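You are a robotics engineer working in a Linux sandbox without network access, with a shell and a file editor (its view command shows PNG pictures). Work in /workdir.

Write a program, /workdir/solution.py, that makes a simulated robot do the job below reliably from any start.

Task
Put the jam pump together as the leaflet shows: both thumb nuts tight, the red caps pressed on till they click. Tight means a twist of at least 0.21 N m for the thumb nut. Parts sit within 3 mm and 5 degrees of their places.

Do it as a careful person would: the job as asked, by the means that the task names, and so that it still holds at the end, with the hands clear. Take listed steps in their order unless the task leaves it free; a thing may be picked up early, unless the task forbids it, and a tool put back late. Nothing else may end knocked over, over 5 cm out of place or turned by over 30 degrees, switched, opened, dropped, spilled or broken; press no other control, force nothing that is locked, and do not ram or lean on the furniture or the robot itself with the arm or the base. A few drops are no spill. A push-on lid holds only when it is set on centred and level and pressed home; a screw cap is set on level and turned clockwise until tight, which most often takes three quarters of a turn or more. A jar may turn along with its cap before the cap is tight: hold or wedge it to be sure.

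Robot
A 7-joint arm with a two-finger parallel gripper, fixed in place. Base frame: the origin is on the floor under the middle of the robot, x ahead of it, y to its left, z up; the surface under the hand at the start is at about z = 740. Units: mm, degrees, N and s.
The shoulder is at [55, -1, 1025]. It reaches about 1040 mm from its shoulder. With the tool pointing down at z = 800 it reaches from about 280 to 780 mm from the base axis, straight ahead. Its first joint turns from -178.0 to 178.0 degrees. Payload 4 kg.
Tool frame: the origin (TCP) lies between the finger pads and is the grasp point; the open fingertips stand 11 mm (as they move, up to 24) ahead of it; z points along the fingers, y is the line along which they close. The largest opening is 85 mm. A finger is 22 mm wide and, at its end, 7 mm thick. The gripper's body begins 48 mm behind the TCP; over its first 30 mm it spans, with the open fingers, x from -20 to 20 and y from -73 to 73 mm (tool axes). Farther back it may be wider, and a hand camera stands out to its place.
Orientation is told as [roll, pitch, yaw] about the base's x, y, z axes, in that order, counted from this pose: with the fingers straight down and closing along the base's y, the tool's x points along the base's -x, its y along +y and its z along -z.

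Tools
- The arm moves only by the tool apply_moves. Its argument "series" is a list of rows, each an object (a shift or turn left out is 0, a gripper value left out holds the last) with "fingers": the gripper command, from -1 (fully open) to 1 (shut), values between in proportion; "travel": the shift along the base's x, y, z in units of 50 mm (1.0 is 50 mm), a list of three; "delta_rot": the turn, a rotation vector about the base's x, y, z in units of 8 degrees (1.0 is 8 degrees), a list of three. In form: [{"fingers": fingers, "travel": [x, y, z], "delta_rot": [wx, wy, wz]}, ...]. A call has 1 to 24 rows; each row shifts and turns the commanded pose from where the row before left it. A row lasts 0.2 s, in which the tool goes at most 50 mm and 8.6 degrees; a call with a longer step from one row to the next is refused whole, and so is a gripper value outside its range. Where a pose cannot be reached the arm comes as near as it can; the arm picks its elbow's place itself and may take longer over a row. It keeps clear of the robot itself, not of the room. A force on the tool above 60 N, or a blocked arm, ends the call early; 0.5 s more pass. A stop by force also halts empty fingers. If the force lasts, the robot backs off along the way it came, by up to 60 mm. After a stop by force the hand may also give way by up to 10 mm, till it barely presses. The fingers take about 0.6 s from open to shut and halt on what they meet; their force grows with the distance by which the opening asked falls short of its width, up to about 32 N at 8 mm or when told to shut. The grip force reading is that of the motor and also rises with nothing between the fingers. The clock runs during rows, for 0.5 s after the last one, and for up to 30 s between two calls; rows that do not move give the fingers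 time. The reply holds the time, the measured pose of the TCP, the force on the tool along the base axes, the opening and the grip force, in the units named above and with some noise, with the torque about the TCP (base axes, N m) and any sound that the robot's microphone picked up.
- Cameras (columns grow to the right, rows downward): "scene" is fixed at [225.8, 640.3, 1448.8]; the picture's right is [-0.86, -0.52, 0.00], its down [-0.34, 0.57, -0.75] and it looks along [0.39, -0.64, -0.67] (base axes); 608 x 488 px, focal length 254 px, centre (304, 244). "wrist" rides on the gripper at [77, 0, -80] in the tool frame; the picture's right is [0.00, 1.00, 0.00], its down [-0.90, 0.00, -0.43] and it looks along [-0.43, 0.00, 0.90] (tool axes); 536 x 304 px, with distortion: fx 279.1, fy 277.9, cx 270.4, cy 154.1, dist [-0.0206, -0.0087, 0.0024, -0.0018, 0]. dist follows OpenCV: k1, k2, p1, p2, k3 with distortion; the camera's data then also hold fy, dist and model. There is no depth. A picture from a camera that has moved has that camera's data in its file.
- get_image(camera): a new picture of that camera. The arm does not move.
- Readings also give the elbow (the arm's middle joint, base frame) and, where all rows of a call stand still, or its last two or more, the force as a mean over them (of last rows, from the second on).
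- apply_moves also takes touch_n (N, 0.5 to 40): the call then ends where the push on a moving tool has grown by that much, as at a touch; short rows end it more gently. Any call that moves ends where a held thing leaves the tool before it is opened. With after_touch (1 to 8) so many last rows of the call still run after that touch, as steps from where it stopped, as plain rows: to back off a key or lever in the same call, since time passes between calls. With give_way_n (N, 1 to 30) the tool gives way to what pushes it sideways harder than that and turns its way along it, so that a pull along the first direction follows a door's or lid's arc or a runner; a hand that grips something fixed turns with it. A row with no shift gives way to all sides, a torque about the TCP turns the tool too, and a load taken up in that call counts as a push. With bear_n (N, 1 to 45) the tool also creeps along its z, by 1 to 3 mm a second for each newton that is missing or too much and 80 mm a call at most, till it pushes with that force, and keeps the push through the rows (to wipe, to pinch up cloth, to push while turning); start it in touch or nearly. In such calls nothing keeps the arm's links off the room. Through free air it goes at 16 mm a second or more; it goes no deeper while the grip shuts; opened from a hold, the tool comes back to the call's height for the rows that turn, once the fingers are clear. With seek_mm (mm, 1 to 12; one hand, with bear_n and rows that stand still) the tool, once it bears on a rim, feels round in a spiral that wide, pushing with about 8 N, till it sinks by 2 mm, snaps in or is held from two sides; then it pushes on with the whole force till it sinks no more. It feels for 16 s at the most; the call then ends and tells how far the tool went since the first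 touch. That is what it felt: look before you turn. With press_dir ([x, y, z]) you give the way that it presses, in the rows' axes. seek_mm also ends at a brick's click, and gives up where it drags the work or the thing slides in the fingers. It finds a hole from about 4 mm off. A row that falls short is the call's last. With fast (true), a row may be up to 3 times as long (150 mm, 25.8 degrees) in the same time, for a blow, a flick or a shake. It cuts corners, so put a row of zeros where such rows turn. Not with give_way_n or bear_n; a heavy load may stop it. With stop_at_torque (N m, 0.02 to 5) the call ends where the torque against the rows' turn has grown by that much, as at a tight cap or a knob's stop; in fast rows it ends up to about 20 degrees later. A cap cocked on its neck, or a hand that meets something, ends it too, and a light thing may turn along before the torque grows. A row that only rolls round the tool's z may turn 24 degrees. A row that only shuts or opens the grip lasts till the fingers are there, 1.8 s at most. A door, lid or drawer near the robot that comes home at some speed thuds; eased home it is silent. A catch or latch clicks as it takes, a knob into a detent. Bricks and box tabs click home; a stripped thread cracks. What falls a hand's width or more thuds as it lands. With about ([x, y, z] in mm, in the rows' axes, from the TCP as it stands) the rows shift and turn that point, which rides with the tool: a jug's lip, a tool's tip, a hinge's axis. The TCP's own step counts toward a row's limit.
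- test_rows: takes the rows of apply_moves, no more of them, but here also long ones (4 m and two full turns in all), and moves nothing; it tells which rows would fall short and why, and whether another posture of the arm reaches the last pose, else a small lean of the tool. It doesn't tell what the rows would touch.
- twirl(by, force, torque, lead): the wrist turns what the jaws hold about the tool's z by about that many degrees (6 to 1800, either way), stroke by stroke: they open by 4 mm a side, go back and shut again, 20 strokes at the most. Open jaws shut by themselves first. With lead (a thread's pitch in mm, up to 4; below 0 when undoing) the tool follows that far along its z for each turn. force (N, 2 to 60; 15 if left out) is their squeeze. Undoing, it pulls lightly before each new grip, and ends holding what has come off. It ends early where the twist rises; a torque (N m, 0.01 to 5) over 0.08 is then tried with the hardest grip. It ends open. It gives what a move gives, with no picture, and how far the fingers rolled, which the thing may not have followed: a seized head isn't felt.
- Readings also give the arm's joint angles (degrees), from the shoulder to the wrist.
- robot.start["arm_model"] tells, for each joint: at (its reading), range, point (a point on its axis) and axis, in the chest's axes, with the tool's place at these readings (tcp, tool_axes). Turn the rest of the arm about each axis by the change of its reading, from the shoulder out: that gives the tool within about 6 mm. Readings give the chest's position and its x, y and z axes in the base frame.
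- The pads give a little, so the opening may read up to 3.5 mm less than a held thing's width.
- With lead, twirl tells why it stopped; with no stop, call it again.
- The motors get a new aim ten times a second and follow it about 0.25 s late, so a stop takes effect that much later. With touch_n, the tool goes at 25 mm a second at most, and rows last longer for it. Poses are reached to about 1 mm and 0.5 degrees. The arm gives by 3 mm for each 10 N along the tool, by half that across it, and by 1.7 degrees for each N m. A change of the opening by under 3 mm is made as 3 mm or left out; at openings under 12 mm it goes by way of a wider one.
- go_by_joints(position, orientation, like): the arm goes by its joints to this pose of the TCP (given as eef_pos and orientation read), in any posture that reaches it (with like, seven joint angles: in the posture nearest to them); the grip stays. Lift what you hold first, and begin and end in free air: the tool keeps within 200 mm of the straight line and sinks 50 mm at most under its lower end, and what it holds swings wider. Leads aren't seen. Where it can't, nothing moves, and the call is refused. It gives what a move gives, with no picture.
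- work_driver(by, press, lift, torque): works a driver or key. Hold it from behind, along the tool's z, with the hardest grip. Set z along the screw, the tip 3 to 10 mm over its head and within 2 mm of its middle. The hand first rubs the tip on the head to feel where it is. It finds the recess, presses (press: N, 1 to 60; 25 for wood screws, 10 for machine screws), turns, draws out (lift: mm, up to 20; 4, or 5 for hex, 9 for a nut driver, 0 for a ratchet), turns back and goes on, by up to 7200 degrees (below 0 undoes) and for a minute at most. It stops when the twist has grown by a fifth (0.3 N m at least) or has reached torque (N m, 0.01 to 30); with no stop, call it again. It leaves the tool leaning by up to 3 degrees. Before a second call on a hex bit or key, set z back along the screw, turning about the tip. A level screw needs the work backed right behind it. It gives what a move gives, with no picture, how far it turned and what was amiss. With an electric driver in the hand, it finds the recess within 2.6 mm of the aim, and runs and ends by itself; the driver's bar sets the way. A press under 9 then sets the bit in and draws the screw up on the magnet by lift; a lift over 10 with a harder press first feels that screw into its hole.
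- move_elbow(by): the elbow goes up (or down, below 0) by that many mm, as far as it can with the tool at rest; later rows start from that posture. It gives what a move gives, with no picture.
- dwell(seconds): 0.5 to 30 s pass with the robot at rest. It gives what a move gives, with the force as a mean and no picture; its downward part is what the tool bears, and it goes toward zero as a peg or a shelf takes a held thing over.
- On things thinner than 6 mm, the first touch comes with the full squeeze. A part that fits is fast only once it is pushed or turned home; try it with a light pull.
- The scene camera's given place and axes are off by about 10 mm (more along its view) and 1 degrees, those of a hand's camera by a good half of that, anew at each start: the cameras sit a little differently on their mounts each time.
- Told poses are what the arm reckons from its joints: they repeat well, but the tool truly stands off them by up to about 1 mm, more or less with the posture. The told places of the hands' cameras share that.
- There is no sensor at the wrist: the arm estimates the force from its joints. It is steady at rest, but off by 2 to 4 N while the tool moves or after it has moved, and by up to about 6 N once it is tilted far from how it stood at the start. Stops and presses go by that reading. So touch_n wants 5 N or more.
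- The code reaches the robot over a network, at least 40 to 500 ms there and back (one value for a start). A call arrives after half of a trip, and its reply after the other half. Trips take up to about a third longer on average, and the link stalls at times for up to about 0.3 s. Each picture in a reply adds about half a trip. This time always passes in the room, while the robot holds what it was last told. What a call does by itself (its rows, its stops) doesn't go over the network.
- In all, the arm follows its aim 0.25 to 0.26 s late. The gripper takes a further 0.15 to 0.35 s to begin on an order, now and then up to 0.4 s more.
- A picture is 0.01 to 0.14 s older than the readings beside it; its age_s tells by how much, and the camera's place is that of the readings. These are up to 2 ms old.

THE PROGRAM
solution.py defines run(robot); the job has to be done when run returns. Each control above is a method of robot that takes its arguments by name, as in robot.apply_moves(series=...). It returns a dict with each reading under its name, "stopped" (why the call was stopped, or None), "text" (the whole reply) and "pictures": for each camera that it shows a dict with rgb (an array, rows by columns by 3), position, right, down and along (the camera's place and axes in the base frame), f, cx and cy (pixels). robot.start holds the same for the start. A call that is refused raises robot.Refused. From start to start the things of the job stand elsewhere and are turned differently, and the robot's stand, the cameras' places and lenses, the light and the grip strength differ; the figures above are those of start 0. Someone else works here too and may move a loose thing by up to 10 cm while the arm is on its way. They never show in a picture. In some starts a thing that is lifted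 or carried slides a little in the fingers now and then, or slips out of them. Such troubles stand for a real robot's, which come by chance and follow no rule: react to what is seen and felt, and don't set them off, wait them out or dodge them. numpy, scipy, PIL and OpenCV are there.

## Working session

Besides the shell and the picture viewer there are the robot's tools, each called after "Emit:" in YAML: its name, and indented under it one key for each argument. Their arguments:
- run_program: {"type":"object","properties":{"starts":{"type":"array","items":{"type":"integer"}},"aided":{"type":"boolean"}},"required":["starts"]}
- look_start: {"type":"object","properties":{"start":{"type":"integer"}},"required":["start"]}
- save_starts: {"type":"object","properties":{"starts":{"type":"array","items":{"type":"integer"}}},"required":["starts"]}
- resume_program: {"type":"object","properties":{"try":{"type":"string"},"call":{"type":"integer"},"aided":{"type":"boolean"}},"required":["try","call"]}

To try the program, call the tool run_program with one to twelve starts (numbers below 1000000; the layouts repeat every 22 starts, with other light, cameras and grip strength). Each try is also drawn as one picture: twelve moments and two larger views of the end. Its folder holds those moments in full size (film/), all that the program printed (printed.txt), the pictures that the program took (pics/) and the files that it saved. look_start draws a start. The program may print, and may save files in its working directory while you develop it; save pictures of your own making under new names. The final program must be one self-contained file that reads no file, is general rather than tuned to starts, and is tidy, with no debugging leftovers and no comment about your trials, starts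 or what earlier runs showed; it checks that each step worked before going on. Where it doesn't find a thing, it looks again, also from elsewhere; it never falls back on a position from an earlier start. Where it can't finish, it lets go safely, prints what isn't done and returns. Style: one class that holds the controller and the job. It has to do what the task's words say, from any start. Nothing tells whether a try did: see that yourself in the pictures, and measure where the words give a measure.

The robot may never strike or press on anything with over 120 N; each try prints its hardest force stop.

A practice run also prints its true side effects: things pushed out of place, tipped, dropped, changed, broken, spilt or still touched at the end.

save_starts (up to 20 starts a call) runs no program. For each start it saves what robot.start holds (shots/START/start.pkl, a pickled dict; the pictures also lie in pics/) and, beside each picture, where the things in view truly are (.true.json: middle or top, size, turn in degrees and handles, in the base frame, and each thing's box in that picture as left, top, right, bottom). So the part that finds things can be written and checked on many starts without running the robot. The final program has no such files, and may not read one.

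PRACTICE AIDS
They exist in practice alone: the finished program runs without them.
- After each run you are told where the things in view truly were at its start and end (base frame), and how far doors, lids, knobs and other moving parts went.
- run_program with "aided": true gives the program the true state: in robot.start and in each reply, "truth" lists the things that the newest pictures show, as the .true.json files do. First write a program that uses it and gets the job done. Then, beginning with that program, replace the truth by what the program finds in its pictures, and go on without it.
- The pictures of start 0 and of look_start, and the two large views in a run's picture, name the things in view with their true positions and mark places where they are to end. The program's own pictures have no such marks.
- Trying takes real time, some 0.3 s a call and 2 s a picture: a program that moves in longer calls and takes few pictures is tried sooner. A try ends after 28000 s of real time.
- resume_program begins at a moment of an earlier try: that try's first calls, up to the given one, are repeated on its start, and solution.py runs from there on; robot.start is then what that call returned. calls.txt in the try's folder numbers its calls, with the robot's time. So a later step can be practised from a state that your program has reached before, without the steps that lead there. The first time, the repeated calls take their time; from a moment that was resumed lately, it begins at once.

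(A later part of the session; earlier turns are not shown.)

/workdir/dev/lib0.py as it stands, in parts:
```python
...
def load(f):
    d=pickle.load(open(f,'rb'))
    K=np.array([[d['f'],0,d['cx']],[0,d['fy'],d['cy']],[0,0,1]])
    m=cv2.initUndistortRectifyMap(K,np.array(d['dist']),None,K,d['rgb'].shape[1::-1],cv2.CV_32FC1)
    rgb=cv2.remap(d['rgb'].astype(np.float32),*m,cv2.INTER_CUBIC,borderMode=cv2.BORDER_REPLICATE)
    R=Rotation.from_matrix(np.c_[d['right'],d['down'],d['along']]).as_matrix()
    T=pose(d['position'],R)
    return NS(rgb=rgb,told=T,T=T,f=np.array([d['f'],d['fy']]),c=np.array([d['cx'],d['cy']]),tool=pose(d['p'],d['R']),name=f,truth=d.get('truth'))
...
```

```bash
cd /workdir && cat src/20_hand.py src/30_image.py src/40_motion.py
```

```text
# ---------------------------------------------------------------- the hand

def fingertip(gap):
    """How far the fingertips stand ahead of the TCP at this opening; they swing on a link."""
    return np.sqrt(57.5 ** 2 - (37 - (WIDEST - gap) / 2) ** 2) - 33.2


def hand_spheres(gap):
    """Spheres (x, y, z, radius) that fill fingers, gripper, camera and wrist, in the tool frame."""
    tip, pad = fingertip(gap), gap / 2
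    finger = [(x, pad + 3.5, tip - 3.5 - z, 3.5) for x in (-7.5, -2.5, 2.5, 7.5) for z in range(0, 31, 6)]
    finger += [(x, pad + 8.5, tip - z, 5) for x in (-3, 3) for z in (11, 19, 27, 35)]
    finger += [(x, pad + y, tip - z, 9) for x in (-9, 0, 9) for y, z in ((8, 46), (20, 49))]
    for x, k in product((-9, 9), (0, 0.33, 0.67, 1)):
        finger.append((x, (1 - k) * (pad + 21) + k * 58, (1 - k) * (tip - 54) - k * (66 + gap / 4), 10))
        finger.append((x, (1 - k) * (pad + 6) + k * 13, (1 - k) * (tip - 50) - k * 80, 9))
    body = [(0, -15, -68, 20), (0, 15, -68, 20), (0, 0, -112, 40), (0, 0, -140, 42), (84, 0, -93, 21),
            (55, 0, -110, 11), (-44, 0, -97, 21), (-44, 0, -115, 21), (0, 0, -185, 72)]
    body += [(0, 0, z, 50) for z in (-230, -270, -310)]
    return np.array(finger + [(x, -y, z, r) for x, y, z, r in finger] + body, float)


def finger_shape(gap):
    """What the fingers hide from the hand camera, with a little to spare, in the tool frame."""
    tip, pad = fingertip(gap), gap / 2
    return [prism for s in (1, -1) for prism in (
        box(24, 9.5, tip - 38, tip + 1.5, y=s * (pad + 3.5)), box(19, 9, tip - 38, tip - 2, y=s * (pad + 12)),
        box(40, 36, tip - 75, tip - 35, y=s * (pad + 15)))]


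def shape_spheres(shape):
    """Points on a shape's surface, as spheres without radius."""
    points = []
    for p in shape:
        if p.hy is None:
            around = [(p.hx * np.cos(a), p.hx * np.sin(a)) for a in np.arange(12) * np.pi / 6]
        else:
            around = product(np.linspace(-p.hx, p.hx, int(p.hx / 6) + 2), (-p.hy, 0, p.hy))
        levels = np.linspace(p.z0, p.z1, int((p.z1 - p.z0) / 14) + 2)
        points += [(p.x + x, p.y + y, z, 0) for (x, y), z in product(around, levels)]
    return np.array(points)


# ---------------------------------------------------------------- things and pictures

def new_thing(kind, T, shape=None):
    shape = shape or SHAPES[kind]
    return SimpleNamespace(kind=kind, T=T, shape=shape, radius=bounding_radius(shape), fitted=False, grip=None,
                           height=max(p.z1 for p in shape))


def middle_of(thing):
    return to_world(thing.T, Z * thing.height / 2)


def top_of(thing):
    return thing.T[2, 3] + max(thing.T[2, 2], 0) * thing.height + norm(thing.T[2, :2]) * thing.radius


def camera_pose(picture):
    axes = np.column_stack([picture["right"], picture["down"], picture["along"]])
    return pose(picture["position"], Rotation.from_matrix(axes).as_matrix())


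def new_view(picture, T):
    """A picture freed of its distortion, with the camera's pose T."""
    f, c = np.array([picture["f"], picture.get("fy", picture["f"])]), np.array([picture["cx"], picture["cy"]])
    rgb = np.asarray(picture["rgb"], np.float32)
    if "dist" in picture:
        K = np.array([[f[0], 0, c[0]], [0, f[1], c[1]], [0, 0, 1]])
        maps = cv2.initUndistortRectifyMap(K, np.array(picture["dist"]), None, K, rgb.shape[1::-1], cv2.CV_32FC1)
        rgb = np.clip(cv2.remap(rgb, *maps, cv2.INTER_CUBIC, borderMode=cv2.BORDER_REPLICATE), 0, 255)
    return SimpleNamespace(rgb=rgb, T=T, f=f, c=c, size=np.array(rgb.shape[1::-1]), fingers=None, cache={})


def project(view, points):
    q = to_local(view.T, points)
    return q[..., :2] / np.maximum(q[..., 2:], 1.0) * view.f + view.c


def rays_of(view, pixels):
    flat = (np.asarray(pixels, float) - view.c) / view.f
    return unit(np.concatenate([flat, np.ones(flat.shape[:-1] + (1,))], -1) @ view.T[:3, :3].T)


def on_level(view, pixels, z):
    """Where the rays through pixels meet the level z."""
    rays, eye = rays_of(view, pixels), view.T[:3, 3]
    return eye + rays * (z - eye[2]) / np.minimum(rays[..., 2:], -0.05)


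def colour_mask(view, colour):
    if colour not in view.cache:
        r, g, b = cv2.split(cv2.GaussianBlur(view.rgb, (0, 0), 0.7) + 4)
        view.cache[colour] = {
            "blue": lambda: (b > 1.5 * r) & (b > 1.1 * g) & (b > r + 15),
        }[colour]().astype(np.uint8)
    return view.cache[colour]


def patches(view, mask, z, least=12):
    """For each patch of a mask, seen as lying on the level z: its middle, length, width, heading and area."""
    found = []
    for contour in cv2.findContours(mask, cv2.RETR_EXTERNAL, cv2.CHAIN_APPROX_NONE)[0]:
        if cv2.contourArea(contour) >= least:
            flat = on_level(view, contour[:, 0], z)[:, :2].astype(np.float32)
            middle, (a, b), way = cv2.minAreaRect(flat)
            found.append(SimpleNamespace(middle=np.r_[middle, z], length=max(a, b), width=min(a, b),
                                         heading=way + 90 * (b > a), area=cv2.contourArea(flat)))
    return found


class JamPumpJob:
    """The controller and the job. A RuntimeError stands for a step that did not work."""

    def __init__(self, robot):
        self.robot = robot
        self.note(robot.start)
        self.aim = self.tool.copy()
        self.opening = WIDEST
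        model = robot.start["arm_model"]
        points = np.array(model["point"]) + robot.start["chest position"]
        self.shoulder = np.r_[points[0, :2], points[1, 2]]
        self.upper_arm, self.forearm = norm(points[3] - points[1]), norm(points[5] - points[3])
        self.hand_length = norm(self.tool[:3, 3] - points[5])
        self.told_mount = inv(self.tool) @ camera_pose(robot.start["pictures"]["wrist"])
        self.mount = self.told_mount.copy()
        self.table = 740.0
        self.balance = np.ones(3, np.float32)
        self.things = []
        self.held = None
        self.station = self.body = self.rack = None

    # ------------------------------------------------------------ the robot

    def note(self, reply):
        self.reply = reply
        R = Rotation.from_euler("xyz", reply["orientation"], degrees=True).as_matrix() @ FINGERS_DOWN
        self.tool = pose(reply["eef_pos"], R)
        self.gap = reply["finger_gap"]
        self.force = np.array(reply.get("mean force", reply["force"]), float)

    def command(self, control, **arguments):
        try:
            reply = getattr(self.robot, control)(**arguments)
        except self.robot.Refused as refusal:
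            raise RuntimeError(f"{control} was refused: {refusal}") from refusal
        if "eef_pos" in reply:
            self.note(reply)
        return reply

    def follow(self, poses, rest=0, **options):
        """Runs through the poses, one a row, then rests for some rows. Tells whether it got to the end."""
        poses = list(poses)
        poses += [poses[-1] if poses else self.aim] * rest
        fingers = float(np.clip(1 - 2 * self.opening / WIDEST, -1, 1))
        for first in range(0, len(poses), 24):
            rows, last = [], self.aim
            for T in poses[first:first + 24]:
                rows.append({"fingers": fingers, "travel": ((T[:3, 3] - last[:3, 3]) / 50).round(6).tolist(),
                             "delta_rot": (rotvec(T[:3, :3] @ last[:3, :3].T) / 8).round(6).tolist()})
                last = T
            reply = self.command("apply_moves", series=rows, **options)
            ended = bool(reply["stopped"]) or "out of reach" in reply["text"]
            self.aim = self.tool.copy() if ended or "bear_n" in options else last
            if ended:
                return False
        return True

    def move(self, goal, mm=45.0, rest=0, **options):
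        return self.follow(between(self.aim, goal, mm, 8.0), rest, **options)

    def set_opening(self, opening):
        self.opening = opening
        self.follow([], rest=1)

    def settle(self, goal, point=(0, 0, 0), mm=0.3, degrees=0.5, tries=4):
        """Corrects the aim until a point that rides with the tool is, seen from above, where the goal has it."""
        for _ in range(tries):
            miss = to_world(goal, point) - to_world(self.tool, point)
            twist = rotvec(goal[:3, :3] @ self.tool[:3, :3].T)
            if norm(miss[:2]) < mm and abs(twist[2]) < degrees and norm(twist) < 0.6:
                return
            twist = np.radians(twist * (0.8 if norm(twist[:2]) > 0.45 else Z * 0.8))
            shift = 0.8 * miss - np.cross(twist, self.tool[:3, :3] @ point)
            self.move(nudged(self.aim, np.r_[shift, twist]))

    # ------------------------------------------------------------ reach and room

    def posture(self, poses):
        """Joint angles, elbow and wrist for tool poses (n, 4, 4), with the elbow straight up."""
        R = poses[:, :3, :3]
        wrist = poses[:, :3, 3] - R[:, :, 2] * self.hand_length
        arm, a, b = wrist - self.shoulder, self.upper_arm, self.forearm
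        q1 = np.arctan2(arm[:, 1], arm[:, 0])
        q4 = np.arccos(np.clip(((arm ** 2).sum(1) - a * a - b * b) / (2 * a * b), -1, 1))
        q2 = np.arctan2(norm(arm[:, :2], axis=1), arm[:, 2]) - np.arctan2(b * np.sin(q4), a + b * np.cos(q4))
        M = Rotation.from_euler("ZY", np.c_[q1, q2 + q4]).inv().as_matrix() @ R * (-1, -1, 1)
        joints = np.c_[q1, q2, 0 * q1, q4, -np.arctan2(M[:, 1, 2], M[:, 0, 2]),
                       np.arccos(np.clip(M[:, 2, 2], -1, 1)), -np.arctan2(M[:, 2, 1], -M[:, 2, 0])]
        elbow = self.shoulder + a * np.c_[np.sin(q2) * np.cos(q1), np.sin(q2) * np.sin(q1), np.cos(q2)]
        return np.degrees(joints), elbow, wrist

    def reachable(self, poses):
        q = self.posture(np.array(poses))[0]
        return ((q > (-165, -60, -1, 14, -105, 10, -158)) & (q < (165, 120, 1, 141, 105, 113, 158))).all(1)

    def clearance(self, centres, radii=0.0, ignore=(), table=True):
        """The room around spheres in the base frame, counted up to 60 mm."""
        room = np.minimum(centres[..., 2] - self.table - radii, 60) if table else np.full(centres.shape[:-1], 60.0)
        radii = np.broadcast_to(radii, room.shape)
        for thing in self.things:
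            if thing is self.held or any(thing is other for other in ignore):
                continue
            near = norm(centres - thing.T[:3, 3], axis=-1) - radii < thing.radius + 60
            near &= centres[..., 2] - radii < top_of(thing) + 60
            if near.any():
                distance = distance_to(thing.shape, to_local(thing.T, centres[near])) - radii[near]
                room[near] = np.minimum(room[near], distance)
        return room

    def hand_room(self, poses, gap, ignore=(), table=True):
        """The least room around hand and forearm at each pose. All but the fingers keep 5 mm more."""
        poses, spheres = np.array(poses), hand_spheres(gap)
        centres = spheres[:, :3] @ poses[:, :3, :3].transpose(0, 2, 1) + poses[:, None, :3, 3]
        _, elbow, wrist = self.posture(poses)
        forearm = wrist[:, None] + np.array([0.2, 0.4, 0.7])[:, None] * (elbow - wrist)[:, None]
        radii = np.r_[spheres[:, 3] + 5 * (spheres[:, 3] > 15), 58, 58, 58]
        return self.clearance(np.concatenate([centres, forearm], 1), radii, ignore, table).min(1)

    def part_room(self, thing, poses, ignore=(), table=True):
        """The least room around a part at each of its poses."""
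        poses = np.array(poses)
        points = shape_spheres(thing.shape)[:, :3] @ poses[:, :3, :3].transpose(0, 2, 1) + poses[:, None, :3, 3]
        return self.clearance(points, 0.0, (thing, *ignore), table).min(1)

    def swing(self, start, goal):
        """Poses from start to goal round the shoulder, with the wrist rolling the way that its range allows."""
        def split(T):
            arm = T[:3, 3] - self.shoulder
            local = turn(Z, -heading(arm)) @ T[:3, :3]
            lean = turn_between(-Z, local[:, 2])
            return np.r_[heading(arm), norm(arm[:2]), T[2, 3], heading((lean.T @ local)[:, 0]), rotvec(lean)]

        def join(s):
            R = Rotation.from_rotvec(s[4:], degrees=True).as_matrix() @ turn(Z, s[3] + 180) @ FINGERS_DOWN
            return pose(np.r_[self.shoulder[:2], s[2]] + turn(Z, s[0]) @ X * s[1], turn(Z, s[0]) @ R)

        a, b = split(start), split(goal)
        rough = [join(a + (b - a) * k) for k in np.linspace(0, 1, 7)]
        pace = max(max(norm(B[:3, 3] - A[:3, 3]) / 47, norm(rotvec(B[:3, :3] @ A[:3, :3].T)) / 8.1)
                   for A, B in zip(rough, rough[1:]))
        n = max(1, int(np.ceil(6 * pace)))
        return [join(a + (b - a) * (i + 1) / n) for i in range(n)]

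    def raised(self, T, height):
        """The pose lifted to at least this height, and drawn in as far as the arm's length then asks."""
        T = shifted(T, Z * max(0.0, height - T[2, 3]))
        arm = T[:3, 3] - T[:3, 2] * self.hand_length - self.shoulder
        span = np.sqrt(max((self.upper_arm + self.forearm - 5) ** 2 - arm[2] ** 2, 0))
        return shifted(T, -unit(arm * (1, 1, 0)) * max(0.0, norm(arm[:2]) - span))

    def travel(self, goal):
        """Goes to the goal through free air: up as far as needed, across and down."""
        def room_at(poses):
            room = self.hand_room(poses, max(self.gap, self.opening))
            if self.held:
                room = np.minimum(room, self.part_room(self.held, np.array(poses) @ self.held.grip))
            return room

        wanted = min(18.0, room_at([self.aim, goal]).min() - 1)
        best, most = None, -np.inf
        low = min(self.aim[2, 3], goal[2, 3])
        for height in np.arange(low, max(low, self.table + 400) + 1, 25):
            up, over = self.raised(self.aim, height), self.raised(goal, height)
            across = self.swing(up, over)
            path = [*between(self.aim, up, 45, 8), up] if up[2, 3] > self.aim[2, 3] else []
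            path += across + ([over] if over[2, 3] > goal[2, 3] else []) + between(over, goal, 45, 8)
            fine = [T for A, B in zip([self.aim] + path, path) for T in between(A, B, 16, 4.5)]
            from_ends = [min(norm(T[:2, 3] - E[:2, 3]) for E in (self.aim, goal)) for T in fine]
            spare = (room_at(fine) - np.minimum(wanted + 0.4 * np.array(from_ends), 22)).min()
            if spare > most:
                best, most = path, spare
            if spare >= 0:
                break
        if most < -14:
            raise RuntimeError("there is no free way for the hand")
        path = [T for A, B in zip([self.aim] + best, best) for T in between(A, B, 49.5, 8.5)]
        if not self.follow(path):
            raise RuntimeError(f"the arm stopped on its way: {self.reply['stopped'] or 'out of reach'}")

    def straighten_elbow(self):
        """Brings the elbow back on top, where the planning expects it."""
        goal = self.raised(self.aim, self.table + 300)
        self.travel(goal)
        self.go_by_joints(goal)

    def go_by_joints(self, goal):
        angles = Rotation.from_matrix(goal[:3, :3] @ FINGERS_DOWN).as_euler("xyz", degrees=True)
        self.command("go_by_joints", position=goal[:3, 3].tolist(), orientation=angles.tolist(),
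                     like=self.posture(goal[None])[0][0].tolist())
        self.aim = goal if norm(self.tool[:3, 3] - goal[:3, 3]) < 2 else self.tool.copy()

    def effort(self, poses):
        """About how many seconds it takes to get to each pose."""
        now = self.posture(self.aim[None])[0]
        return (np.abs(self.posture(np.array(poses))[0] - now) / (25, 25, 25, 40, 40, 40, 40)).max(1)

    def viewpoint(self, target, distance, side=0.0, lean=0.0):
        """A tool pose that shows the target from about this distance, side (a heading) and lean from above."""
        poses, costs = [], []
        wish = turn(Z, side) @ turn(Y, lean) @ Z
        inward = unit((self.shoulder - target) * (1, 1, 0))
        for pull, scale, inset in product((0, 0.2, 0.45, 0.8), (1, 1.25, 1.6), (10, 21)):
            back = unit(wish + pull * (inward + 0.5 * Z))
            base = turn_between(-Z, -back) @ FINGERS_DOWN @ turn(Y, inset)
            for R in Rotation.from_rotvec(np.outer(np.arange(0, 360, 15), back), degrees=True).as_matrix() @ base:
                poses.append(pose(target + back * distance * scale - R @ self.mount[:3, 3], R))
                costs.append(12 * pull + 8 * (scale - 1) + 0.3 * (inset < 15) + 4 * (1 + R[2, 2]))
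        poses = np.array(poses)
        costs = costs + 0.6 * self.effort(poses) + np.abs(self.posture(poses)[0][:, 6]) / 200
        usable = self.reachable(poses)
        poses = poses[usable][np.argsort(costs[usable])]
        for first in range(0, len(poses), 24):
            free = self.hand_room(poses[first:first + 24], max(self.gap, self.opening)) > 18
            if free.any():
                return poses[first + free.argmax()]
        raise RuntimeError("a place cannot be looked at")
```

```bash
cd /workdir && cat src/50_survey.py dev/harness.py dev/build.sh dev/j_survey.py dev/fake.py dev/show.py dev/lib0.py
```

```text
    # ------------------------------------------------------------ looking

    def look(self):
        """Takes a picture with the hand camera."""
        picture = self.command("get_image", camera="wrist")["pictures"]["wrist"]
        self.tool = pose(self.tool[:3, 3], camera_pose(picture)[:3, :3] @ self.told_mount[:3, :3].T)
        view = new_view(picture, self.tool @ self.mount)
        view.rgb *= self.balance
        view.fingers = new_thing("fingers", self.tool.copy(), finger_shape(self.gap))
        return view

    def look_at(self, target, distance, side=0.0, lean=0.0):
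        self.travel(self.viewpoint(np.asarray(target, float), distance, side, lean))
        return self.look()

    def find_station(self):
        """Finds the blue seat plate; its frame, with y away from the robot, tells where the kit is."""
        picture = self.robot.start["pictures"]["scene"]
        scene = new_view(picture, camera_pose(picture))
        blue = sorted(patches(scene, colour_mask(scene, "blue"), self.table + 24, 5), key=lambda p: -p.area)
        arms = [p.middle - self.shoulder for p in blue if 30 < p.width < 110 and p.length < 300]
        hints = [heading(arm) for arm in arms if 350 < norm(arm[:2]) < 850][:1]
        for bearing in hints + [heading(self.tool[:3, 3] - self.shoulder), 0, -45, -90, 45, 90]:
            R = turn(Z, bearing) @ turn(Y, -30) @ turn(Z, 180) @ FINGERS_DOWN
            self.go_by_joints(pose(np.r_[self.shoulder[:2], self.table + 360] + turn(Z, bearing) @ X * 480, R))
            self.set_opening(0)
            view = self.look()
            for patch in patches(view, colour_mask(view, "blue"), self.table + 24):
                if 210 < patch.length < 250 and 42 < patch.width < 70:
                    R = turn(Z, patch.heading)
                    R = R if R[:, 1] @ (patch.middle - self.shoulder) > 0 else turn(Z, 180) @ R
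                    self.station = pose(np.r_[patch.middle[:2], self.table], R)
                    return view
        raise RuntimeError("the pump kit was not found")


# ======== dev harness
import pickle, time, signal, os, traceback
np.set_printoptions(suppress=True, precision=2, linewidth=200)
import copyreg; copyreg.pickle(Prism, lambda p:(tuple,(tuple(p),)))
class Watchdog(BaseException): pass
class Dev(JamPumpJob):
    MAXCALLS=1500; MAXSIM=2200; MAXREAL=2400; VERB=False
    def __init__(s,robot):
        s.ncall=0; s.npic=0; s.t0=time.time(); s.sim0=robot.start['t']; s.treal={}
        s.logf=open('log.txt','w')
        super().__init__(robot)
        pickle.dump(robot.start,open('start.pkl','wb'))
    def log(s,*a):
        print(f'[{s.ncall} {s.reply["t"]:.0f}s p{s.npic}]',*a,file=s.logf,flush=True)
    def command(s,control,**k):
        s.ncall+=1
        if s.ncall>s.MAXCALLS or s.reply['t']-s.sim0>s.MAXSIM or time.time()-s.t0>s.MAXREAL: raise Watchdog()
        t=time.time(); r=super().command(control,**k); s.treal[control]=s.treal.get(control,0)+time.time()-t
        if control=='get_image':
            P=r['pictures'][k['camera']]
            pickle.dump(dict(P,p=s.tool[:3,3].copy(),R=s.tool[:3,:3].copy(),gap=s.gap,truth=r.get('truth'),call=s.ncall,reply={a:b for a,b in s.reply.items() if a not in('pictures','truth')},
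               state={a:b for a,b in vars(s).items() if a in('things','held','station','body','rack','mount','told_mount','table','balance','aim','opening')}),open(f'p{s.npic:03d}.pkl','wb')); s.npic+=1
            s.log('  . pic')
        else:
            ex={a:b for a,b in r.items() if a not in('t','eef_pos','orientation','force','ft_torque','finger_gap','gripper_force','stopped','text','pictures','truth','elbow','chest position','chest axes','arm_model','joint angles','mean force',"joints allow a turn about the tool's z of")}
            s.log('  .',control[:5],len(k.get('series',[])),{a:b for a,b in k.items() if a not in('series','position','orientation','like')} or '',r['eef_pos'],r['orientation'],'F',s.force,'T',r['ft_torque'],'gap',r['finger_gap'],r['gripper_force'],'q3',r['joint angles'][2],'q7',r['joint angles'][6],str(ex).replace("the force on the tool changed by as much as was asked; the commanded pose now lies on the row's line, as far along as the tool got",'TOUCH') if ex else '')
        return r
def alarm(*a): raise Watchdog()
def run(robot):
    job=Job(robot)
    try:
        signal.signal(signal.SIGALRM,alarm); signal.alarm(job.MAXREAL+30)
    except Exception as e: print('no alarm',e)
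    try: job.run()
    except Watchdog: print('WATCHDOG')
    except Exception: job.log(traceback.format_exc()); print(traceback.format_exc()[-150:])
    print('real',round(time.time()-job.t0),'cpu',round(time.process_time()),'pics',job.npic,{a:round(b) for a,b in job.treal.items()},time.strftime('%H:%M:%S',time.gmtime(job.t0)))
#!/bin/bash
cd /workdir
if [ -z "$1" ]; then cat src/*.py > solution.py; else cat src/*.py dev/harness.py dev/$1.py > solution.py; fi
python3 -m py_compile solution.py && wc -l solution.py
class Job(Dev):
    MAXCALLS=60; MAXSIM=150; MAXREAL=200
    def run(s):
        s.find_station(); S=s.station; h=heading(S[:3,0])
        s.things=[new_thing('leaflet',S@pose((0,150,0),turn(X,50))),new_thing('x',S,[box(1000,600,0,140)])]
        for u,v,z,tilt in ((280,0,400,27),(260,-210,400,17),(0,-230,400,15),(-260,-210,400,17),(-280,20,400,27)):
            eye=to_world(S,(u,v,z)); 
            R=S[:3,:3]@turn(Z,90)@turn(Y,-tilt)@turn(Z,180)@FINGERS_DOWN
            T=s.raised(pose(eye-R@s.mount[:3,3],R),0)
            s.log(s.posture(T[None])[0],s.reachable([T]))
            s.travel(T); s.look()
        for (u,v),d,side,lean in (((-80,-30),300,180,25),((0,-30),280,90,15),((30,-30),300,0,25)):
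            s.look_at(to_world(S,(u,v,30)),d,h+side,lean)
# kinematic dry run with a fake robot
import sys,pickle,os,json
os.makedirs('/tmp/fk',exist_ok=True); os.chdir('/tmp/fk')
exec(open('/workdir/solution.py').read())
class Fake:
    class Refused(Exception): pass
    def __init__(s,n):
        s.start=pickle.load(open(f'/workdir/shots/{n}/start.pkl','rb')); s.d=dict(s.start); s.T=pose(s.d['eef_pos'],FINGERS_DOWN)
        s.seat=[t for c in('scene','wrist') for t in json.load(open(f'/workdir/shots/{n}/pics/000_{c}.true.json'))['things'] if t['name']=='seat plate'][0]
    def rep(s,dt):
        s.d=dict(s.d,t=s.d['t']+dt,eef_pos=s.T[:3,3].round(1).tolist(),orientation=Rotation.from_matrix(s.T[:3,:3]@FINGERS_DOWN).as_euler('xyz',degrees=True).round(1).tolist()); return s.d
    def apply_moves(s,series,**k):
        assert 0<len(series)<=24
        for r in series:
            assert norm(r['travel'])<=1 and norm(r['delta_rot'])*8<=8.6
            s.T=nudged(s.T,np.r_[np.array(r['travel'])*50,np.radians(r['delta_rot'])*8])
        return s.rep(.2*len(series)+.7)
    def go_by_joints(s,position,orientation,like):
        s.T=pose(position,Rotation.from_euler('xyz',orientation,degrees=True).as_matrix()@FINGERS_DOWN); return s.rep(7)
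    def get_image(s,camera):
        P=dict(s.start['pictures']['wrist']); C=s.T@inv(pose(s.start['eef_pos'],FINGERS_DOWN))@camera_pose(P)
        P.update(position=C[:3,3],right=C[:3,0],down=C[:3,1],along=C[:3,2],rgb=np.full((304,536,3),150,np.uint8))
        uv=project(new_view(P,C),to_world(pose(s.seat['centre'],turn(Z,s.seat['yaw'])),[(114,26,5),(114,-26,5),(-114,-26,5),(-114,26,5)]))
        cv2.fillConvexPoly(P['rgb'],uv.astype(np.int32),(40,100,200)); return dict(pictures=dict(wrist=P))
for n in range(24):
    f=Fake(n); print(n,end=' '); run(f); print('   ',round(f.d['t']),[l.strip() for l in open('log.txt') if 'False' in l])
import sys,pickle,cv2,numpy as np
# show.py out cols scale rot files...
out,cols,sc,rot=sys.argv[1],int(sys.argv[2]),float(sys.argv[3]),int(sys.argv[4])
ims=[]
for f in sys.argv[5:]:
    im=pickle.load(open(f,'rb'))['rgb'][:,:,::-1] if f.endswith('pkl') else cv2.imread(f)
    if rot: im=im[::-1,::-1]
    im=cv2.resize(im,None,fx=sc,fy=sc,interpolation=cv2.INTER_CUBIC if sc>1 else cv2.INTER_AREA).copy()
    cv2.putText(im,f.split('/')[-1][:-4],(3,12),0,0.45,(0,255,255),1)
    ims.append(im)
while len(ims)%cols: ims.append(ims[0]*0)
cv2.imwrite(out,np.vstack([np.hstack(ims[i:i+cols]) for i in range(0,len(ims),cols)]))
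from collections import namedtuple
from types import SimpleNamespace as NS
import cv2, numpy as np, pickle, glob
from numpy.linalg import inv, norm
from scipy.spatial.transform import Rotation
np.set_printoptions(suppress=True,precision=2,linewidth=160)
X,Y,Z=np.eye(3)
Prism=namedtuple('Prism','x y z0 z1 hx hy holes')
def box(sx,sy,z0,z1,x=0,y=0,holes=()): return Prism(x,y,z0,z1,sx/2,sy/2,tuple((hx,0,d/2) for hx,d in holes))
def rod(d,z0,z1,x=0,y=0,bore=0): return Prism(x,y,z0,z1,d/2,None,((x,y,bore/2),) if bore else ())
RIM,FAR_RIM,MOUTH,FAR_MOUTH,FLANK=range(5)
exec(open('/workdir/src/10_geom.py').read())
def load(f):
    d=pickle.load(open(f,'rb'))
    K=np.array([[d['f'],0,d['cx']],[0,d['fy'],d['cy']],[0,0,1]])
    m=cv2.initUndistortRectifyMap(K,np.array(d['dist']),None,K,d['rgb'].shape[1::-1],cv2.CV_32FC1)
    rgb=cv2.remap(d['rgb'].astype(np.float32),*m,cv2.INTER_CUBIC,borderMode=cv2.BORDER_REPLICATE)
    R=Rotation.from_matrix(np.c_[d['right'],d['down'],d['along']]).as_matrix()
    T=pose(d['position'],R)
    return NS(rgb=rgb,told=T,T=T,f=np.array([d['f'],d['fy']]),c=np.array([d['cx'],d['cy']]),tool=pose(d['p'],d['R']),name=f,truth=d.get('truth'))
def project(v,P):
    q=to_local(v.T,P); return q[...,:2]/np.maximum(q[...,2:],1)*v.f+v.c
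HAND=[box(26,16,-30,12,y=s*49) for s in(1,-1)]+[box(40,40,-75,-26,y=s*58) for s in (1,-1)]
def match(v,th,things,reach,step=3,sel=None):
    eye=v.T[:3,3]; dist=norm(eye-th.T[:3,3])
    E=outline(th.shape,to_local(th.T,eye),step*dist/280)
    if sel: E=E[sel(E)]
    P=to_world(th.T,E[:,:3]); uv=project(v,P)
    ok=(uv>4).all(1)&(uv<(531,299)).all(1)
    E,P,uv=E[ok],P[ok],uv[ok]
    if len(E)==0: return None
    d=norm(P-eye,axis=1); rays=(P-eye)/d[:,None]; ok=np.ones(len(P),bool)
    for o in things+[NS(shape=HAND,T=v.tool)]:
        ok&=cast(o.shape,to_local(o.T,eye),rays@o.T[:3,:3])>d-0.8
    E,P,uv=E[ok],P[ok],uv[ok]
    if len(E)==0: return None
    R=th.T[:3,:3]
    t=unit(project(v,P+E[:,3:6]@R.T*.1)-uv); n=np.c_[t[:,1],-t[:,0]]
    n*=np.sign(((project(v,P+E[:,6:9]@R.T*.1)-uv)*n).sum(1))[:,None]
    s=np.arange(-reach-1.5,reach+1.6,.5)
    prof=0
    for k in(-1,0,1):
        g=(uv[:,None]+s[None,:,None]*n[:,None]+k*t[:,None]).astype(np.float32)
        prof=prof+cv2.remap(v.rgb,g[...,0],g[...,1],cv2.INTER_CUBIC,borderMode=cv2.BORDER_REPLICATE)/3
    dp=prof[:,4:]-prof[:,:-4]; s=s[2:-2]
    G=norm(dp,axis=2)
    if getattr(th,'col',None) is not None and reach>2.5: G=np.maximum(-dp@th.col,0)
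    pk=(G[:,1:-1]>=G[:,2:])&(G[:,1:-1]>G[:,:-2])
    sc=G[:,1:-1]*pk*np.exp(-.5*(s[1:-1]/reach)**2)
    i=sc.argmax(1)+1; r=np.arange(len(i))
    a,b,c=G[r,i-1],G[r,i],G[r,i+1]
    off=s[i]+.25*(a-c)/np.minimum(a-2*b+c,-1e-6)
    w=np.clip((b-8)/30,0,1)*(sc.max(1)>0); off=np.where(w>0,off,0)
    q=to_local(v.T,P); nf=n*v.f
    g=np.c_[nf,-(nf*q[:,:2]).sum(1)/q[:,2]]/q[:,2:]@v.T[:3,:3].T
    return NS(E=E,P=P,uv=uv,n=n,off=off,w=w,g=g,q=q)
def overlay(v,things,sc=3,step=2):
    im=cv2.resize(np.clip(v.rgb,0,255).astype(np.uint8)[:,:,::-1],None,fx=sc,fy=sc,interpolation=cv2.INTER_CUBIC).copy()
    for th in things:
        m=match(v,th,things,2,step)
        if m is None: continue
        for p in m.uv: cv2.circle(im,tuple(int(round(x)) for x in (p+.5)*sc-.5),1,(255,0,255),-1)
    return im
def ba(V,things,free,reaches,mount=None,intr=False,dims=False,perview=0,verbose=True):
    # unknowns: mount 6, intr 3, per thing 6, dims, per view 6
    for it,reach in enumerate(reaches):
        rows=[];keys={}
        M=[(vi,v,ti,th,match(v,th,things,reach,sel=th.sel)) for vi,v in enumerate(V) for ti,th in enumerate(free)]
        M=[m for m in M if m[4] is not None]
        n0=9+6*len(free); n1=n0+6*len(V)
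        if dims and it==len(reaches)-1:
            for vi,v,ti,th,m in M:
                m.k=[]
                for e in m.E:
                    p=th.shape[int(e[10])]; kind=int(e[9])
                    if kind in(2,3):
                        h=min(p.holes,key=lambda h:abs(np.hypot(e[0]-h[0],e[1]-h[1])-h[2])); ks=[((th.name,int(e[10]),'holeD',h[2]*2),unit([e[0]-h[0],e[1]-h[1],0])/2)]
                        if h[0] and p.hy: ks.append(((th.name,int(e[10]),'holeX',abs(h[0])),X*np.sign(h[0])))
                    elif p.hy is None: ks=[((th.name,int(e[10]),'D' if kind==4 else 'Drim',p.hx*2),unit([e[0]-p.x,e[1]-p.y,0])/2)]
                    elif abs(abs(e[0]-p.x)-p.hx)<1e-6: ks=[((th.name,int(e[10]),'sx',p.hx*2),X*np.sign(e[0]-p.x)/2)]
                    else: ks=[((th.name,int(e[10]),'sy',p.hy*2),Y*np.sign(e[1]-p.y)/2)]
                    if kind<4: ks.append(((th.name,int(e[10]),'z',float(round(e[2],2))),Z))
                    if p.x or p.y: ks+=[((th.name,int(e[10]),'x',p.x),X),((th.name,int(e[10]),'y',p.y),Y)]
                    for k,_ in ks: keys.setdefault(k,n1+len(keys))
                    m.k.append(ks)
        N=n1+len(keys); H=np.zeros((N,N)); b=np.zeros(N); res=[]
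        for vi,v,ti,th,m in M:
            J=np.zeros((len(m.P),N))
            gc=m.g@v.T[:3,:3]; Jc=-np.c_[gc,np.cross(m.q,gc)]
            J[:,:6]=Jc; J[:,n0+6*vi:n0+6*vi+6]=Jc
            J[:,6]=((m.uv-v.c)*m.n).sum(1)/279; J[:,7:9]=m.n
            J[:,9+6*ti:15+6*ti]=np.c_[m.g,np.cross(m.P-th.T[:3,3],m.g)]
            if keys:
                for i,ks in enumerate(m.k):
                    for k,d in ks: J[i,keys[k]]=m.g[i]@th.T[:3,:3]@d
            w=m.w/(1+(m.off/(.3*reach))**2)
            H+=J.T@(J*w[:,None]); b+=J.T@(w*m.off); res.append(m.off[m.w>.5])
        pr=np.ones(N)*1e-3
        if mount is None: pr[:6]=1e16
        if not intr: pr[6:9]=1e16
        for ti,th in enumerate(free):
            pr[12+6*ti:14+6*ti]=1e16
            if getattr(th,'fixz',0): pr[11+6*ti]=1e16
            if getattr(th,'round',0): pr[14+6*ti]=1e16
        pr[n1:]=.3
        for vi,v in enumerate(V):
            if not hasattr(v,'d'): v.d=np.zeros(6)
            s=slice(n0+6*vi,n0+6*vi+6); pr[s]=np.r_[[1/.3**2]*3,[1/np.radians(perview)**2]*3] if perview else 1e16
            if perview: b[s]-=pr[s]*v.d
        x=np.linalg.solve(H+np.diag(pr),b)
        if keys:
            cur=None
            for k,i in sorted(keys.items()):
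                if k[:2]!=cur: cur=k[:2]; print('\n',cur,end=' ')
                print(f'{k[2]} {k[3]:g}->{k[3]+x[i]:.2f}',end='; ')
            print(); print([ (th.name,x[9+6*ti:12+6*ti]) for ti,th in enumerate(free)]); break
        if mount is not None: mount[:]=mount@nudged(np.eye(4),x[:6])
        for vi,v in enumerate(V):
            v.d+=x[n0+6*vi:n0+6*vi+6]
            if mount is not None: v.T=v.told@mount@nudged(np.eye(4),v.d)
            v.f=v.f*(1+x[6]/279); v.c=v.c+x[7:9]
        for ti,th in enumerate(free): th.T=nudged(th.T,x[9+6*ti:15+6*ti])
    if verbose:
        if mount is not None: print('mount',mount[:3,3],rotvec(mount[:3,:3]),V[0].f,V[0].c)
        print('mad',np.median(np.abs(np.concatenate(res))).round(3),[(th.name,th.T[:3,3],heading(th.T[:3,0]).round(2)) for th in free])
def TH(name,shape,p,yaw,col=None,sel=None,**k): return NS(name=name,shape=shape,T=pose(p,turn(Z,yaw)),col=None if col is None else np.array(col,float),sel=sel,**k)
three=(-50,0,50)
```

```bash
cd /workdir && python3 dev/show.py /tmp/a.png 3 1 1 runs/008_start5/p00{0..8}.pkl && cat runs/008_start5/log.txt | cut -c1-220 | head -40; ls runs | head -50; python3 -c "
import pickle
d=pickle.load(open('runs/008_start5/p001.pkl','rb'))
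print(d.keys()); 
for t in d['truth'] if isinstance(d['truth'],list) else d['truth']['things']: print(t)
"
```

```text
[1 8s p0]   . go_by 0  [536.8, -59.8, 1100.5] [0.0, 30.0, 172.8] F [-1.5 -1.2 -0.3] T [0.24, -0.27, 0.31] gap 85.2 0.1 q3 -8.3 q7 -0.7 
[2 10s p0]   . apply 1  [536.8, -59.8, 1100.5] [0.0, 30.0, 172.8] F [-1.41 -1.23 -0.29] T [0.24, -0.27, 0.3] gap 0.0 33.3 q3 -8.3 q7 -0.7 
[3 10s p1]   . pic
[3 10s p1] [[-39.4   37.66  -0.    61.32 -19.61  61.29  46.92]] [ True]
[4 12s p1]   . apply 9  [639.1, -358.5, 1033.0] [0.1, 27.2, -178.8] F [ 0.3 -1.2  0.2] T [0.38, -0.12, 0.21] gap 0.0 32.2 q3 -6.9 q7 44.4 
[5 12s p2]   . pic
[5 12s p2] [[-52.85  17.91  -0.    88.52 -15.21  64.17  59.41]] [ True]
[6 15s p2]   . apply 7  [410.9, -341.7, 1039.8] [0.2, 17.1, -179.1] F [ 1.  -1.  -0.7] T [0.24, -0.12, 0.21] gap 0.0 33.4 q3 -5.3 q7 57.6 
[7 15s p3]   . pic
[7 15s p3] [[-19.07  -5.54  -0.   114.57  -6.09  56.99  22.78]] [ True]
[8 17s p3]   . apply 8  [382.5, -82.8, 1042.3] [-0.2, 15.0, -179.2] F [-0.6 -1.6 -0.8] T [0.25, -0.23, 0.15] gap 0.0 32.4 q3 -15.2 q7 25.9 
[9 17s p4]   . pic
[9 17s p4] [[ 35.1    1.61   0.   108.7   11.39  56.01 -39.32]] [ True]
[10 20s p4]   . apply 8  [401.4, 178.1, 1039.5] [0.2, 16.9, -179.0] F [-0.2 -0.1  0.1] T [0.04, -0.31, 0.2] gap 0.0 33.0 q3 -44.5 q7 -42.9 
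[11 20s p5]   . pic
[11 20s p5] [[ 24.02  26.88   0.    80.    13.63  48.8  -29.78]] [ True]
[12 22s p5]   . apply 7  [649.5, 201.8, 1032.2] [0.1, 27.0, -178.9] F [-1.1 -0.3 -1. ] T [0.02, -0.26, 0.22] gap 0.0 33.2 q3 -38.7 q7 -47.7 
[13 22s p6]   . pic
[14 24s p6]   . apply 6  [596.1, 65.6, 957.0] [21.7, 7.7, -144.5] F [0.9 1.  0.9] T [0.0, 0.16, 0.2] gap 0.0 32.7 q3 -40.3 q7 -16.3 
[15 24s p7]   . pic
[16 26s p7]   . apply 8  [642.2, -65.9, 951.6] [3.9, 6.3, 165.9] F [0.5 0.3 0.1] T [-0.04, -0.04, 0.0] gap 0.0 33.4 q3 -34.3 q7 -28.4 
[17 26s p8]   . pic
[18 29s p8]   . apply 8  [616.7, -157.1, 964.4] [-11.9, -1.3, 117.7] F [-0.7  0.9  0.7] T [-0.1, -0.14, 0.06] gap 0.0 32.8 q3 -31.1 q7 -52.8 
[19 29s p9]   . pic
002_start1
004_start4
005_start5
006_start5
008_start0
008_start1
008_start10
008_start11
008_start2
008_start3
008_start4
008_start5
008_start6
008_start7
008_start8
008_start9
009_start12
009_start13
009_start14
009_start15
009_start16
009_start17
009_start18
009_start19
009_start20
009_start21
dict_keys(['position', 'right', 'down', 'along', 'f', 'cx', 'cy', 'fy', 'dist', 'model', 'age_s', 'rgb', 'p', 'R', 'gap', 'truth', 'call', 'reply', 'state'])
{'name': 'seat plate', 'centre': [668.0, -76.0, 759.0], 'size': [228.0, 52.0, 10.0], 'yaw': -90.0, 'tilt': 0, 'foot_top_z': [754.0, 764.0]}
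{'name': 'clamp plate', 'centre': [756.0, -75.0, 759.0], 'size': [228.0, 48.0, 10.0], 'yaw': -90.0, 'tilt': 0, 'foot_top_z': [754.0, 764.0]}
{'name': 'yoke bar', 'centre': [486.0, -448.0, 749.0], 'size': [128.0, 24.0, 12.0], 'yaw': -133.0, 'tilt': 3, 'foot_top_z': [740.0, 758.0]}
{'name': 'check valve', 'centre': [449.0, 86.0, 754.0], 'size': [23.0, 23.0, 28.0], 'yaw': 161.0, 'tilt': 0, 'foot_top_z': [740.0, 768.0]}
{'name': 'cylinder', 'centre': [411.0, -41.0, 775.0], 'size': [36.0, 36.0, 70.0], 'yaw': -68.0, 'tilt': 0, 'foot_top_z': [740.0, 810.0]}
{'name': 'piston', 'centre': [681.0, 210.0, 802.0], 'size': [27.0, 27.0, 113.0], 'yaw': -90.0, 'tilt': 0, 'foot_top_z': [746.0, 859.0]}
{'name': 'check valve', 'centre': [767.0, 87.0, 754.0], 'size': [23.0, 23.0, 28.0], 'yaw': 123.0, 'tilt': 0, 'foot_top_z': [740.0, 768.0]}
{'name': 'cylinder', 'centre': [403.0, 266.0, 775.0], 'size': [36.0, 36.0, 70.0], 'yaw': 94.0, 'tilt': 0, 'foot_top_z': [740.0, 810.0]}
{'name': 'piston', 'centre': [681.0, 150.0, 802.0], 'size': [27.0, 27.0, 113.0], 'yaw': -90.0, 'tilt': 0, 'foot_top_z': [746.0, 859.0]}
{'name': 'cylinder', 'centre': [481.0, -15.0, 775.0], 'size': [36.0, 36.0, 70.0], 'yaw': 176.0, 'tilt': 0, 'foot_top_z': [740.0, 810.0]}
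{'name': 'piston', 'centre': [681.0, 90.0, 802.0], 'size': [27.0, 27.0, 113.0], 'yaw': -90.0, 'tilt': 0, 'foot_top_z': [746.0, 859.0]}
{'name': 'rod cap', 'centre': [628.0, -459.0, 748.0], 'size': [19.0, 19.0, 17.0], 'yaw': 63.0, 'tilt': 0, 'foot_top_z': [740.0, 757.0]}
{'name': 'rod cap', 'centre': [740.0, -275.0, 748.0], 'size': [19.0, 19.0, 17.0], 'yaw': 111.0, 'tilt': 0, 'foot_top_z': [740.0, 757.0]}
{'name': 'rod cap', 'centre': [473.0, -92.0, 748.0], 'size': [19.0, 19.0, 17.0], 'yaw': -65.0, 'tilt': 0, 'foot_top_z': [740.0, 757.0]}
{'name': 'thumb nut', 'centre': [417.0, -191.0, 750.0], 'size': [30.0, 30.0, 20.0], 'yaw': -10.0, 'tilt': 0, 'foot_top_z': [740.0, 760.0]}
{'name': 'thumb nut', 'centre': [500.0, -204.0, 750.0], 'size': [30.0, 30.0, 20.0], 'yaw': -19.0, 'tilt': 0, 'foot_top_z': [740.0, 760.0]}
```

View /tmp/a.png

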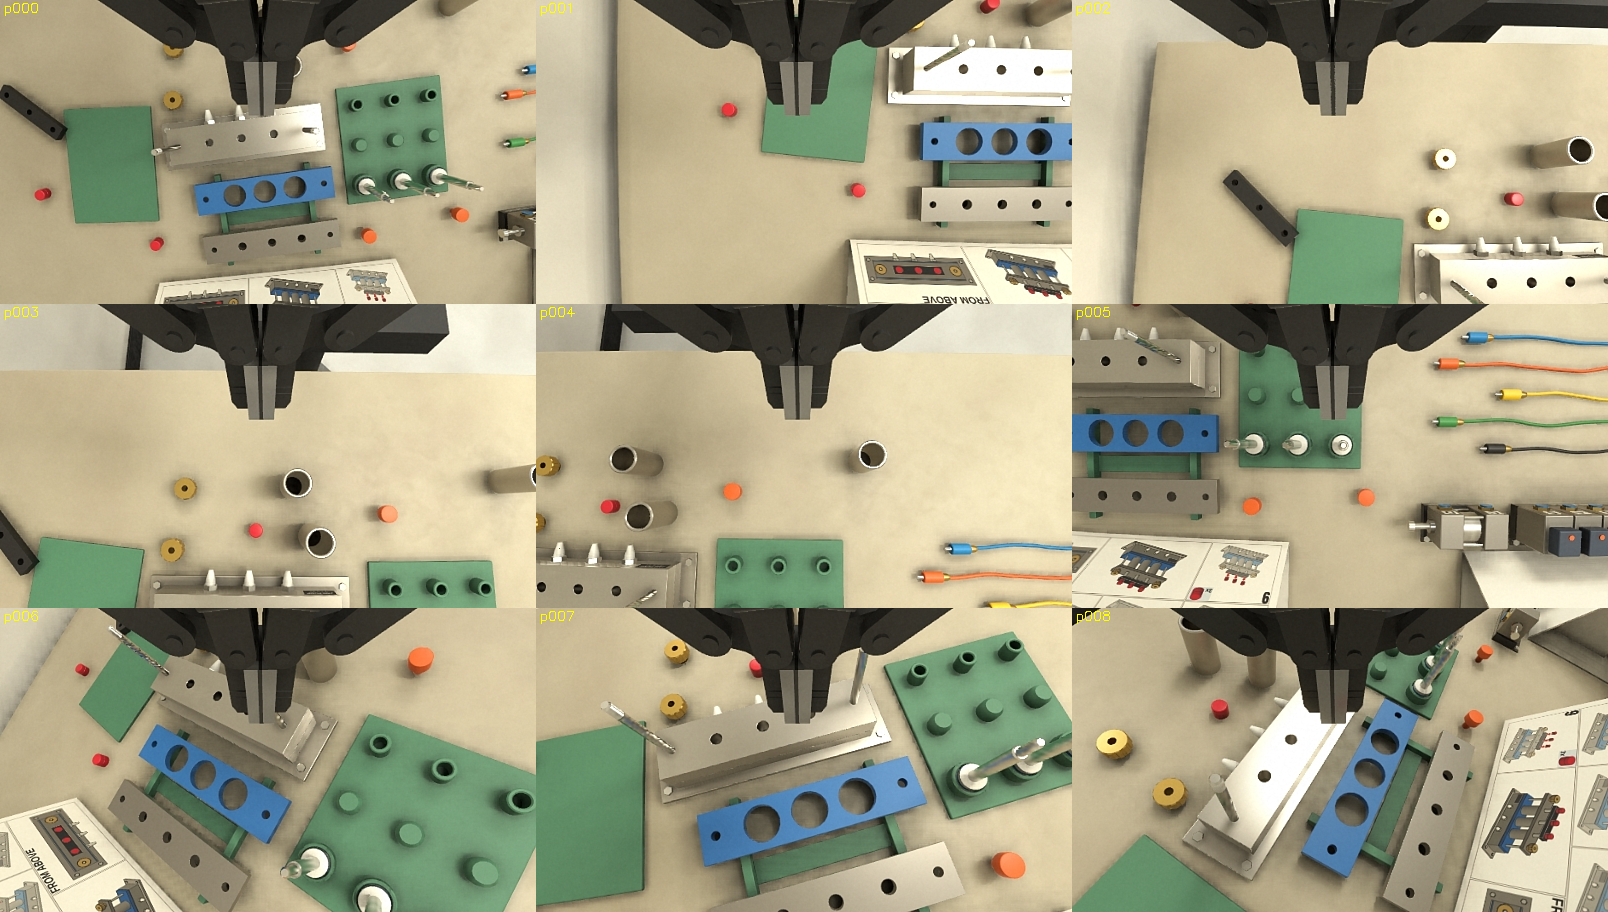

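```bash
cd /workdir && python3 dev/show.py /tmp/a.png 4 0.9 0 runs/008_start{0..11}/p000.pkl runs/009_start{12..21}/p000.pkl; cat dev/list.txt | head -30
```

```text
== 0 [119.1, -356.9, 1133.2] [0.0, 0.0, 0.0] [-80.8, 6.5, 0.1, 83.6, 0.0, 90.0, -99.1] scene [ 225.8  640.3 1448.8] (488, 608, 3) 254.2 wrist (304, 536, 3) 279.1 [0.2, -0.1, 1024.7]
   check valve [484.0, -51.0, 754.0] [23.0, 23.0, 28.0] 106.0 0 {}
   check valve [671.0, -407.0, 754.0] [23.0, 23.0, 28.0] -43.0 0 {}
   clamp plate [543.0, -538.0, 759.0] [228.0, 48.0, 10.0] -138.0 0 {}
   cylinder [505.0, -270.0, 775.0] [36.0, 36.0, 70.0] -74.0 50 {}
   cylinder [541.0, -102.0, 775.0] [36.0, 36.0, 70.0] 49.0 0 {}
   cylinder [752.0, -351.0, 775.0] [36.0, 36.0, 70.0] -7.0 0 {}
   piston [616.0, -347.0, 802.0] [27.0, 27.0, 113.0] -135.0 0 {}
   piston [659.0, -305.0, 802.0] [27.0, 27.0, 113.0] -135.0 0 {}
   piston [701.0, -262.0, 802.0] [27.0, 27.0, 113.0] -135.0 0 {}
   rod cap [299.0, -479.0, 754.0] [19.0, 19.0, 17.0] 64.0 0 {}
   rod cap [343.0, -360.0, 748.0] [19.0, 19.0, 17.0] -65.0 0 {}
   rod cap [381.0, -264.0, 748.0] [19.0, 19.0, 17.0] -4.0 0 {}
   seat plate [484.0, -472.0, 759.0] [228.0, 52.0, 10.0] -138.0 0 {}
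   thumb nut [59.0, -482.0, 750.0] [30.0, 30.0, 20.0] -23.0 0 {}
   thumb nut [324.0, -295.0, 750.0] [30.0, 30.0, 20.0] 100.0 0 {}
   yoke bar [403.0, -712.0, 746.0] [128.0, 24.0, 12.0] 35.0 0 {}
== 1 [446.0, -310.6, 1075.8] [-0.1, 0.0, 0.1] [-29.0, 25.7, 17.0, 68.4, -7.2, 86.9, -135.2] scene [ 401.   638.5 1449.1] (488, 608, 3) 250.5 wrist (304, 536, 3) 279.1 [0.1, -0.1, 1024.9]
   check valve [451.0, -46.0, 754.0] [23.0, 23.0, 28.0] -102.0 0 {}
   check valve [485.0, -232.0, 754.0] [23.0, 23.0, 28.0] 147.0 0 {}
   check valve [750.0, 94.0, 754.0] [23.0, 23.0, 28.0] -101.0 0 {}
   clamp plate [764.0, -200.0, 759.0] [228.0, 48.0, 10.0] -90.0 0 {}
   cylinder [454.0, -171.0, 775.0] [36.0, 36.0, 70.0] -155.0 0 {}
   cylinder [758.0, -10.0, 775.0] [36.0, 36.0, 70.0] -110.0 0 {}
   cylinder [811.0, 73.0, 775.0] [36.0, 36.0, 70.0] 77.0 0 {}
   piston [662.0, 135.0, 802.0] [27.0, 27.0, 113.0] -84.0 0 {}
   piston [668.0, 75.0, 802.0] [27.0, 27.0, 113.0] -84.0 0 {}
   piston [674.0, 16.0, 802.0] [27.0, 27.0, 113.0] -84.0 0 {}
   rod cap [438.0, -501.0, 748.0] [19.0, 19.0, 17.0] 43.0 0 {}
   rod cap [621.0, -551.0, 748.0] [19.0, 19.0, 17.0] -135.0 0 {}
```

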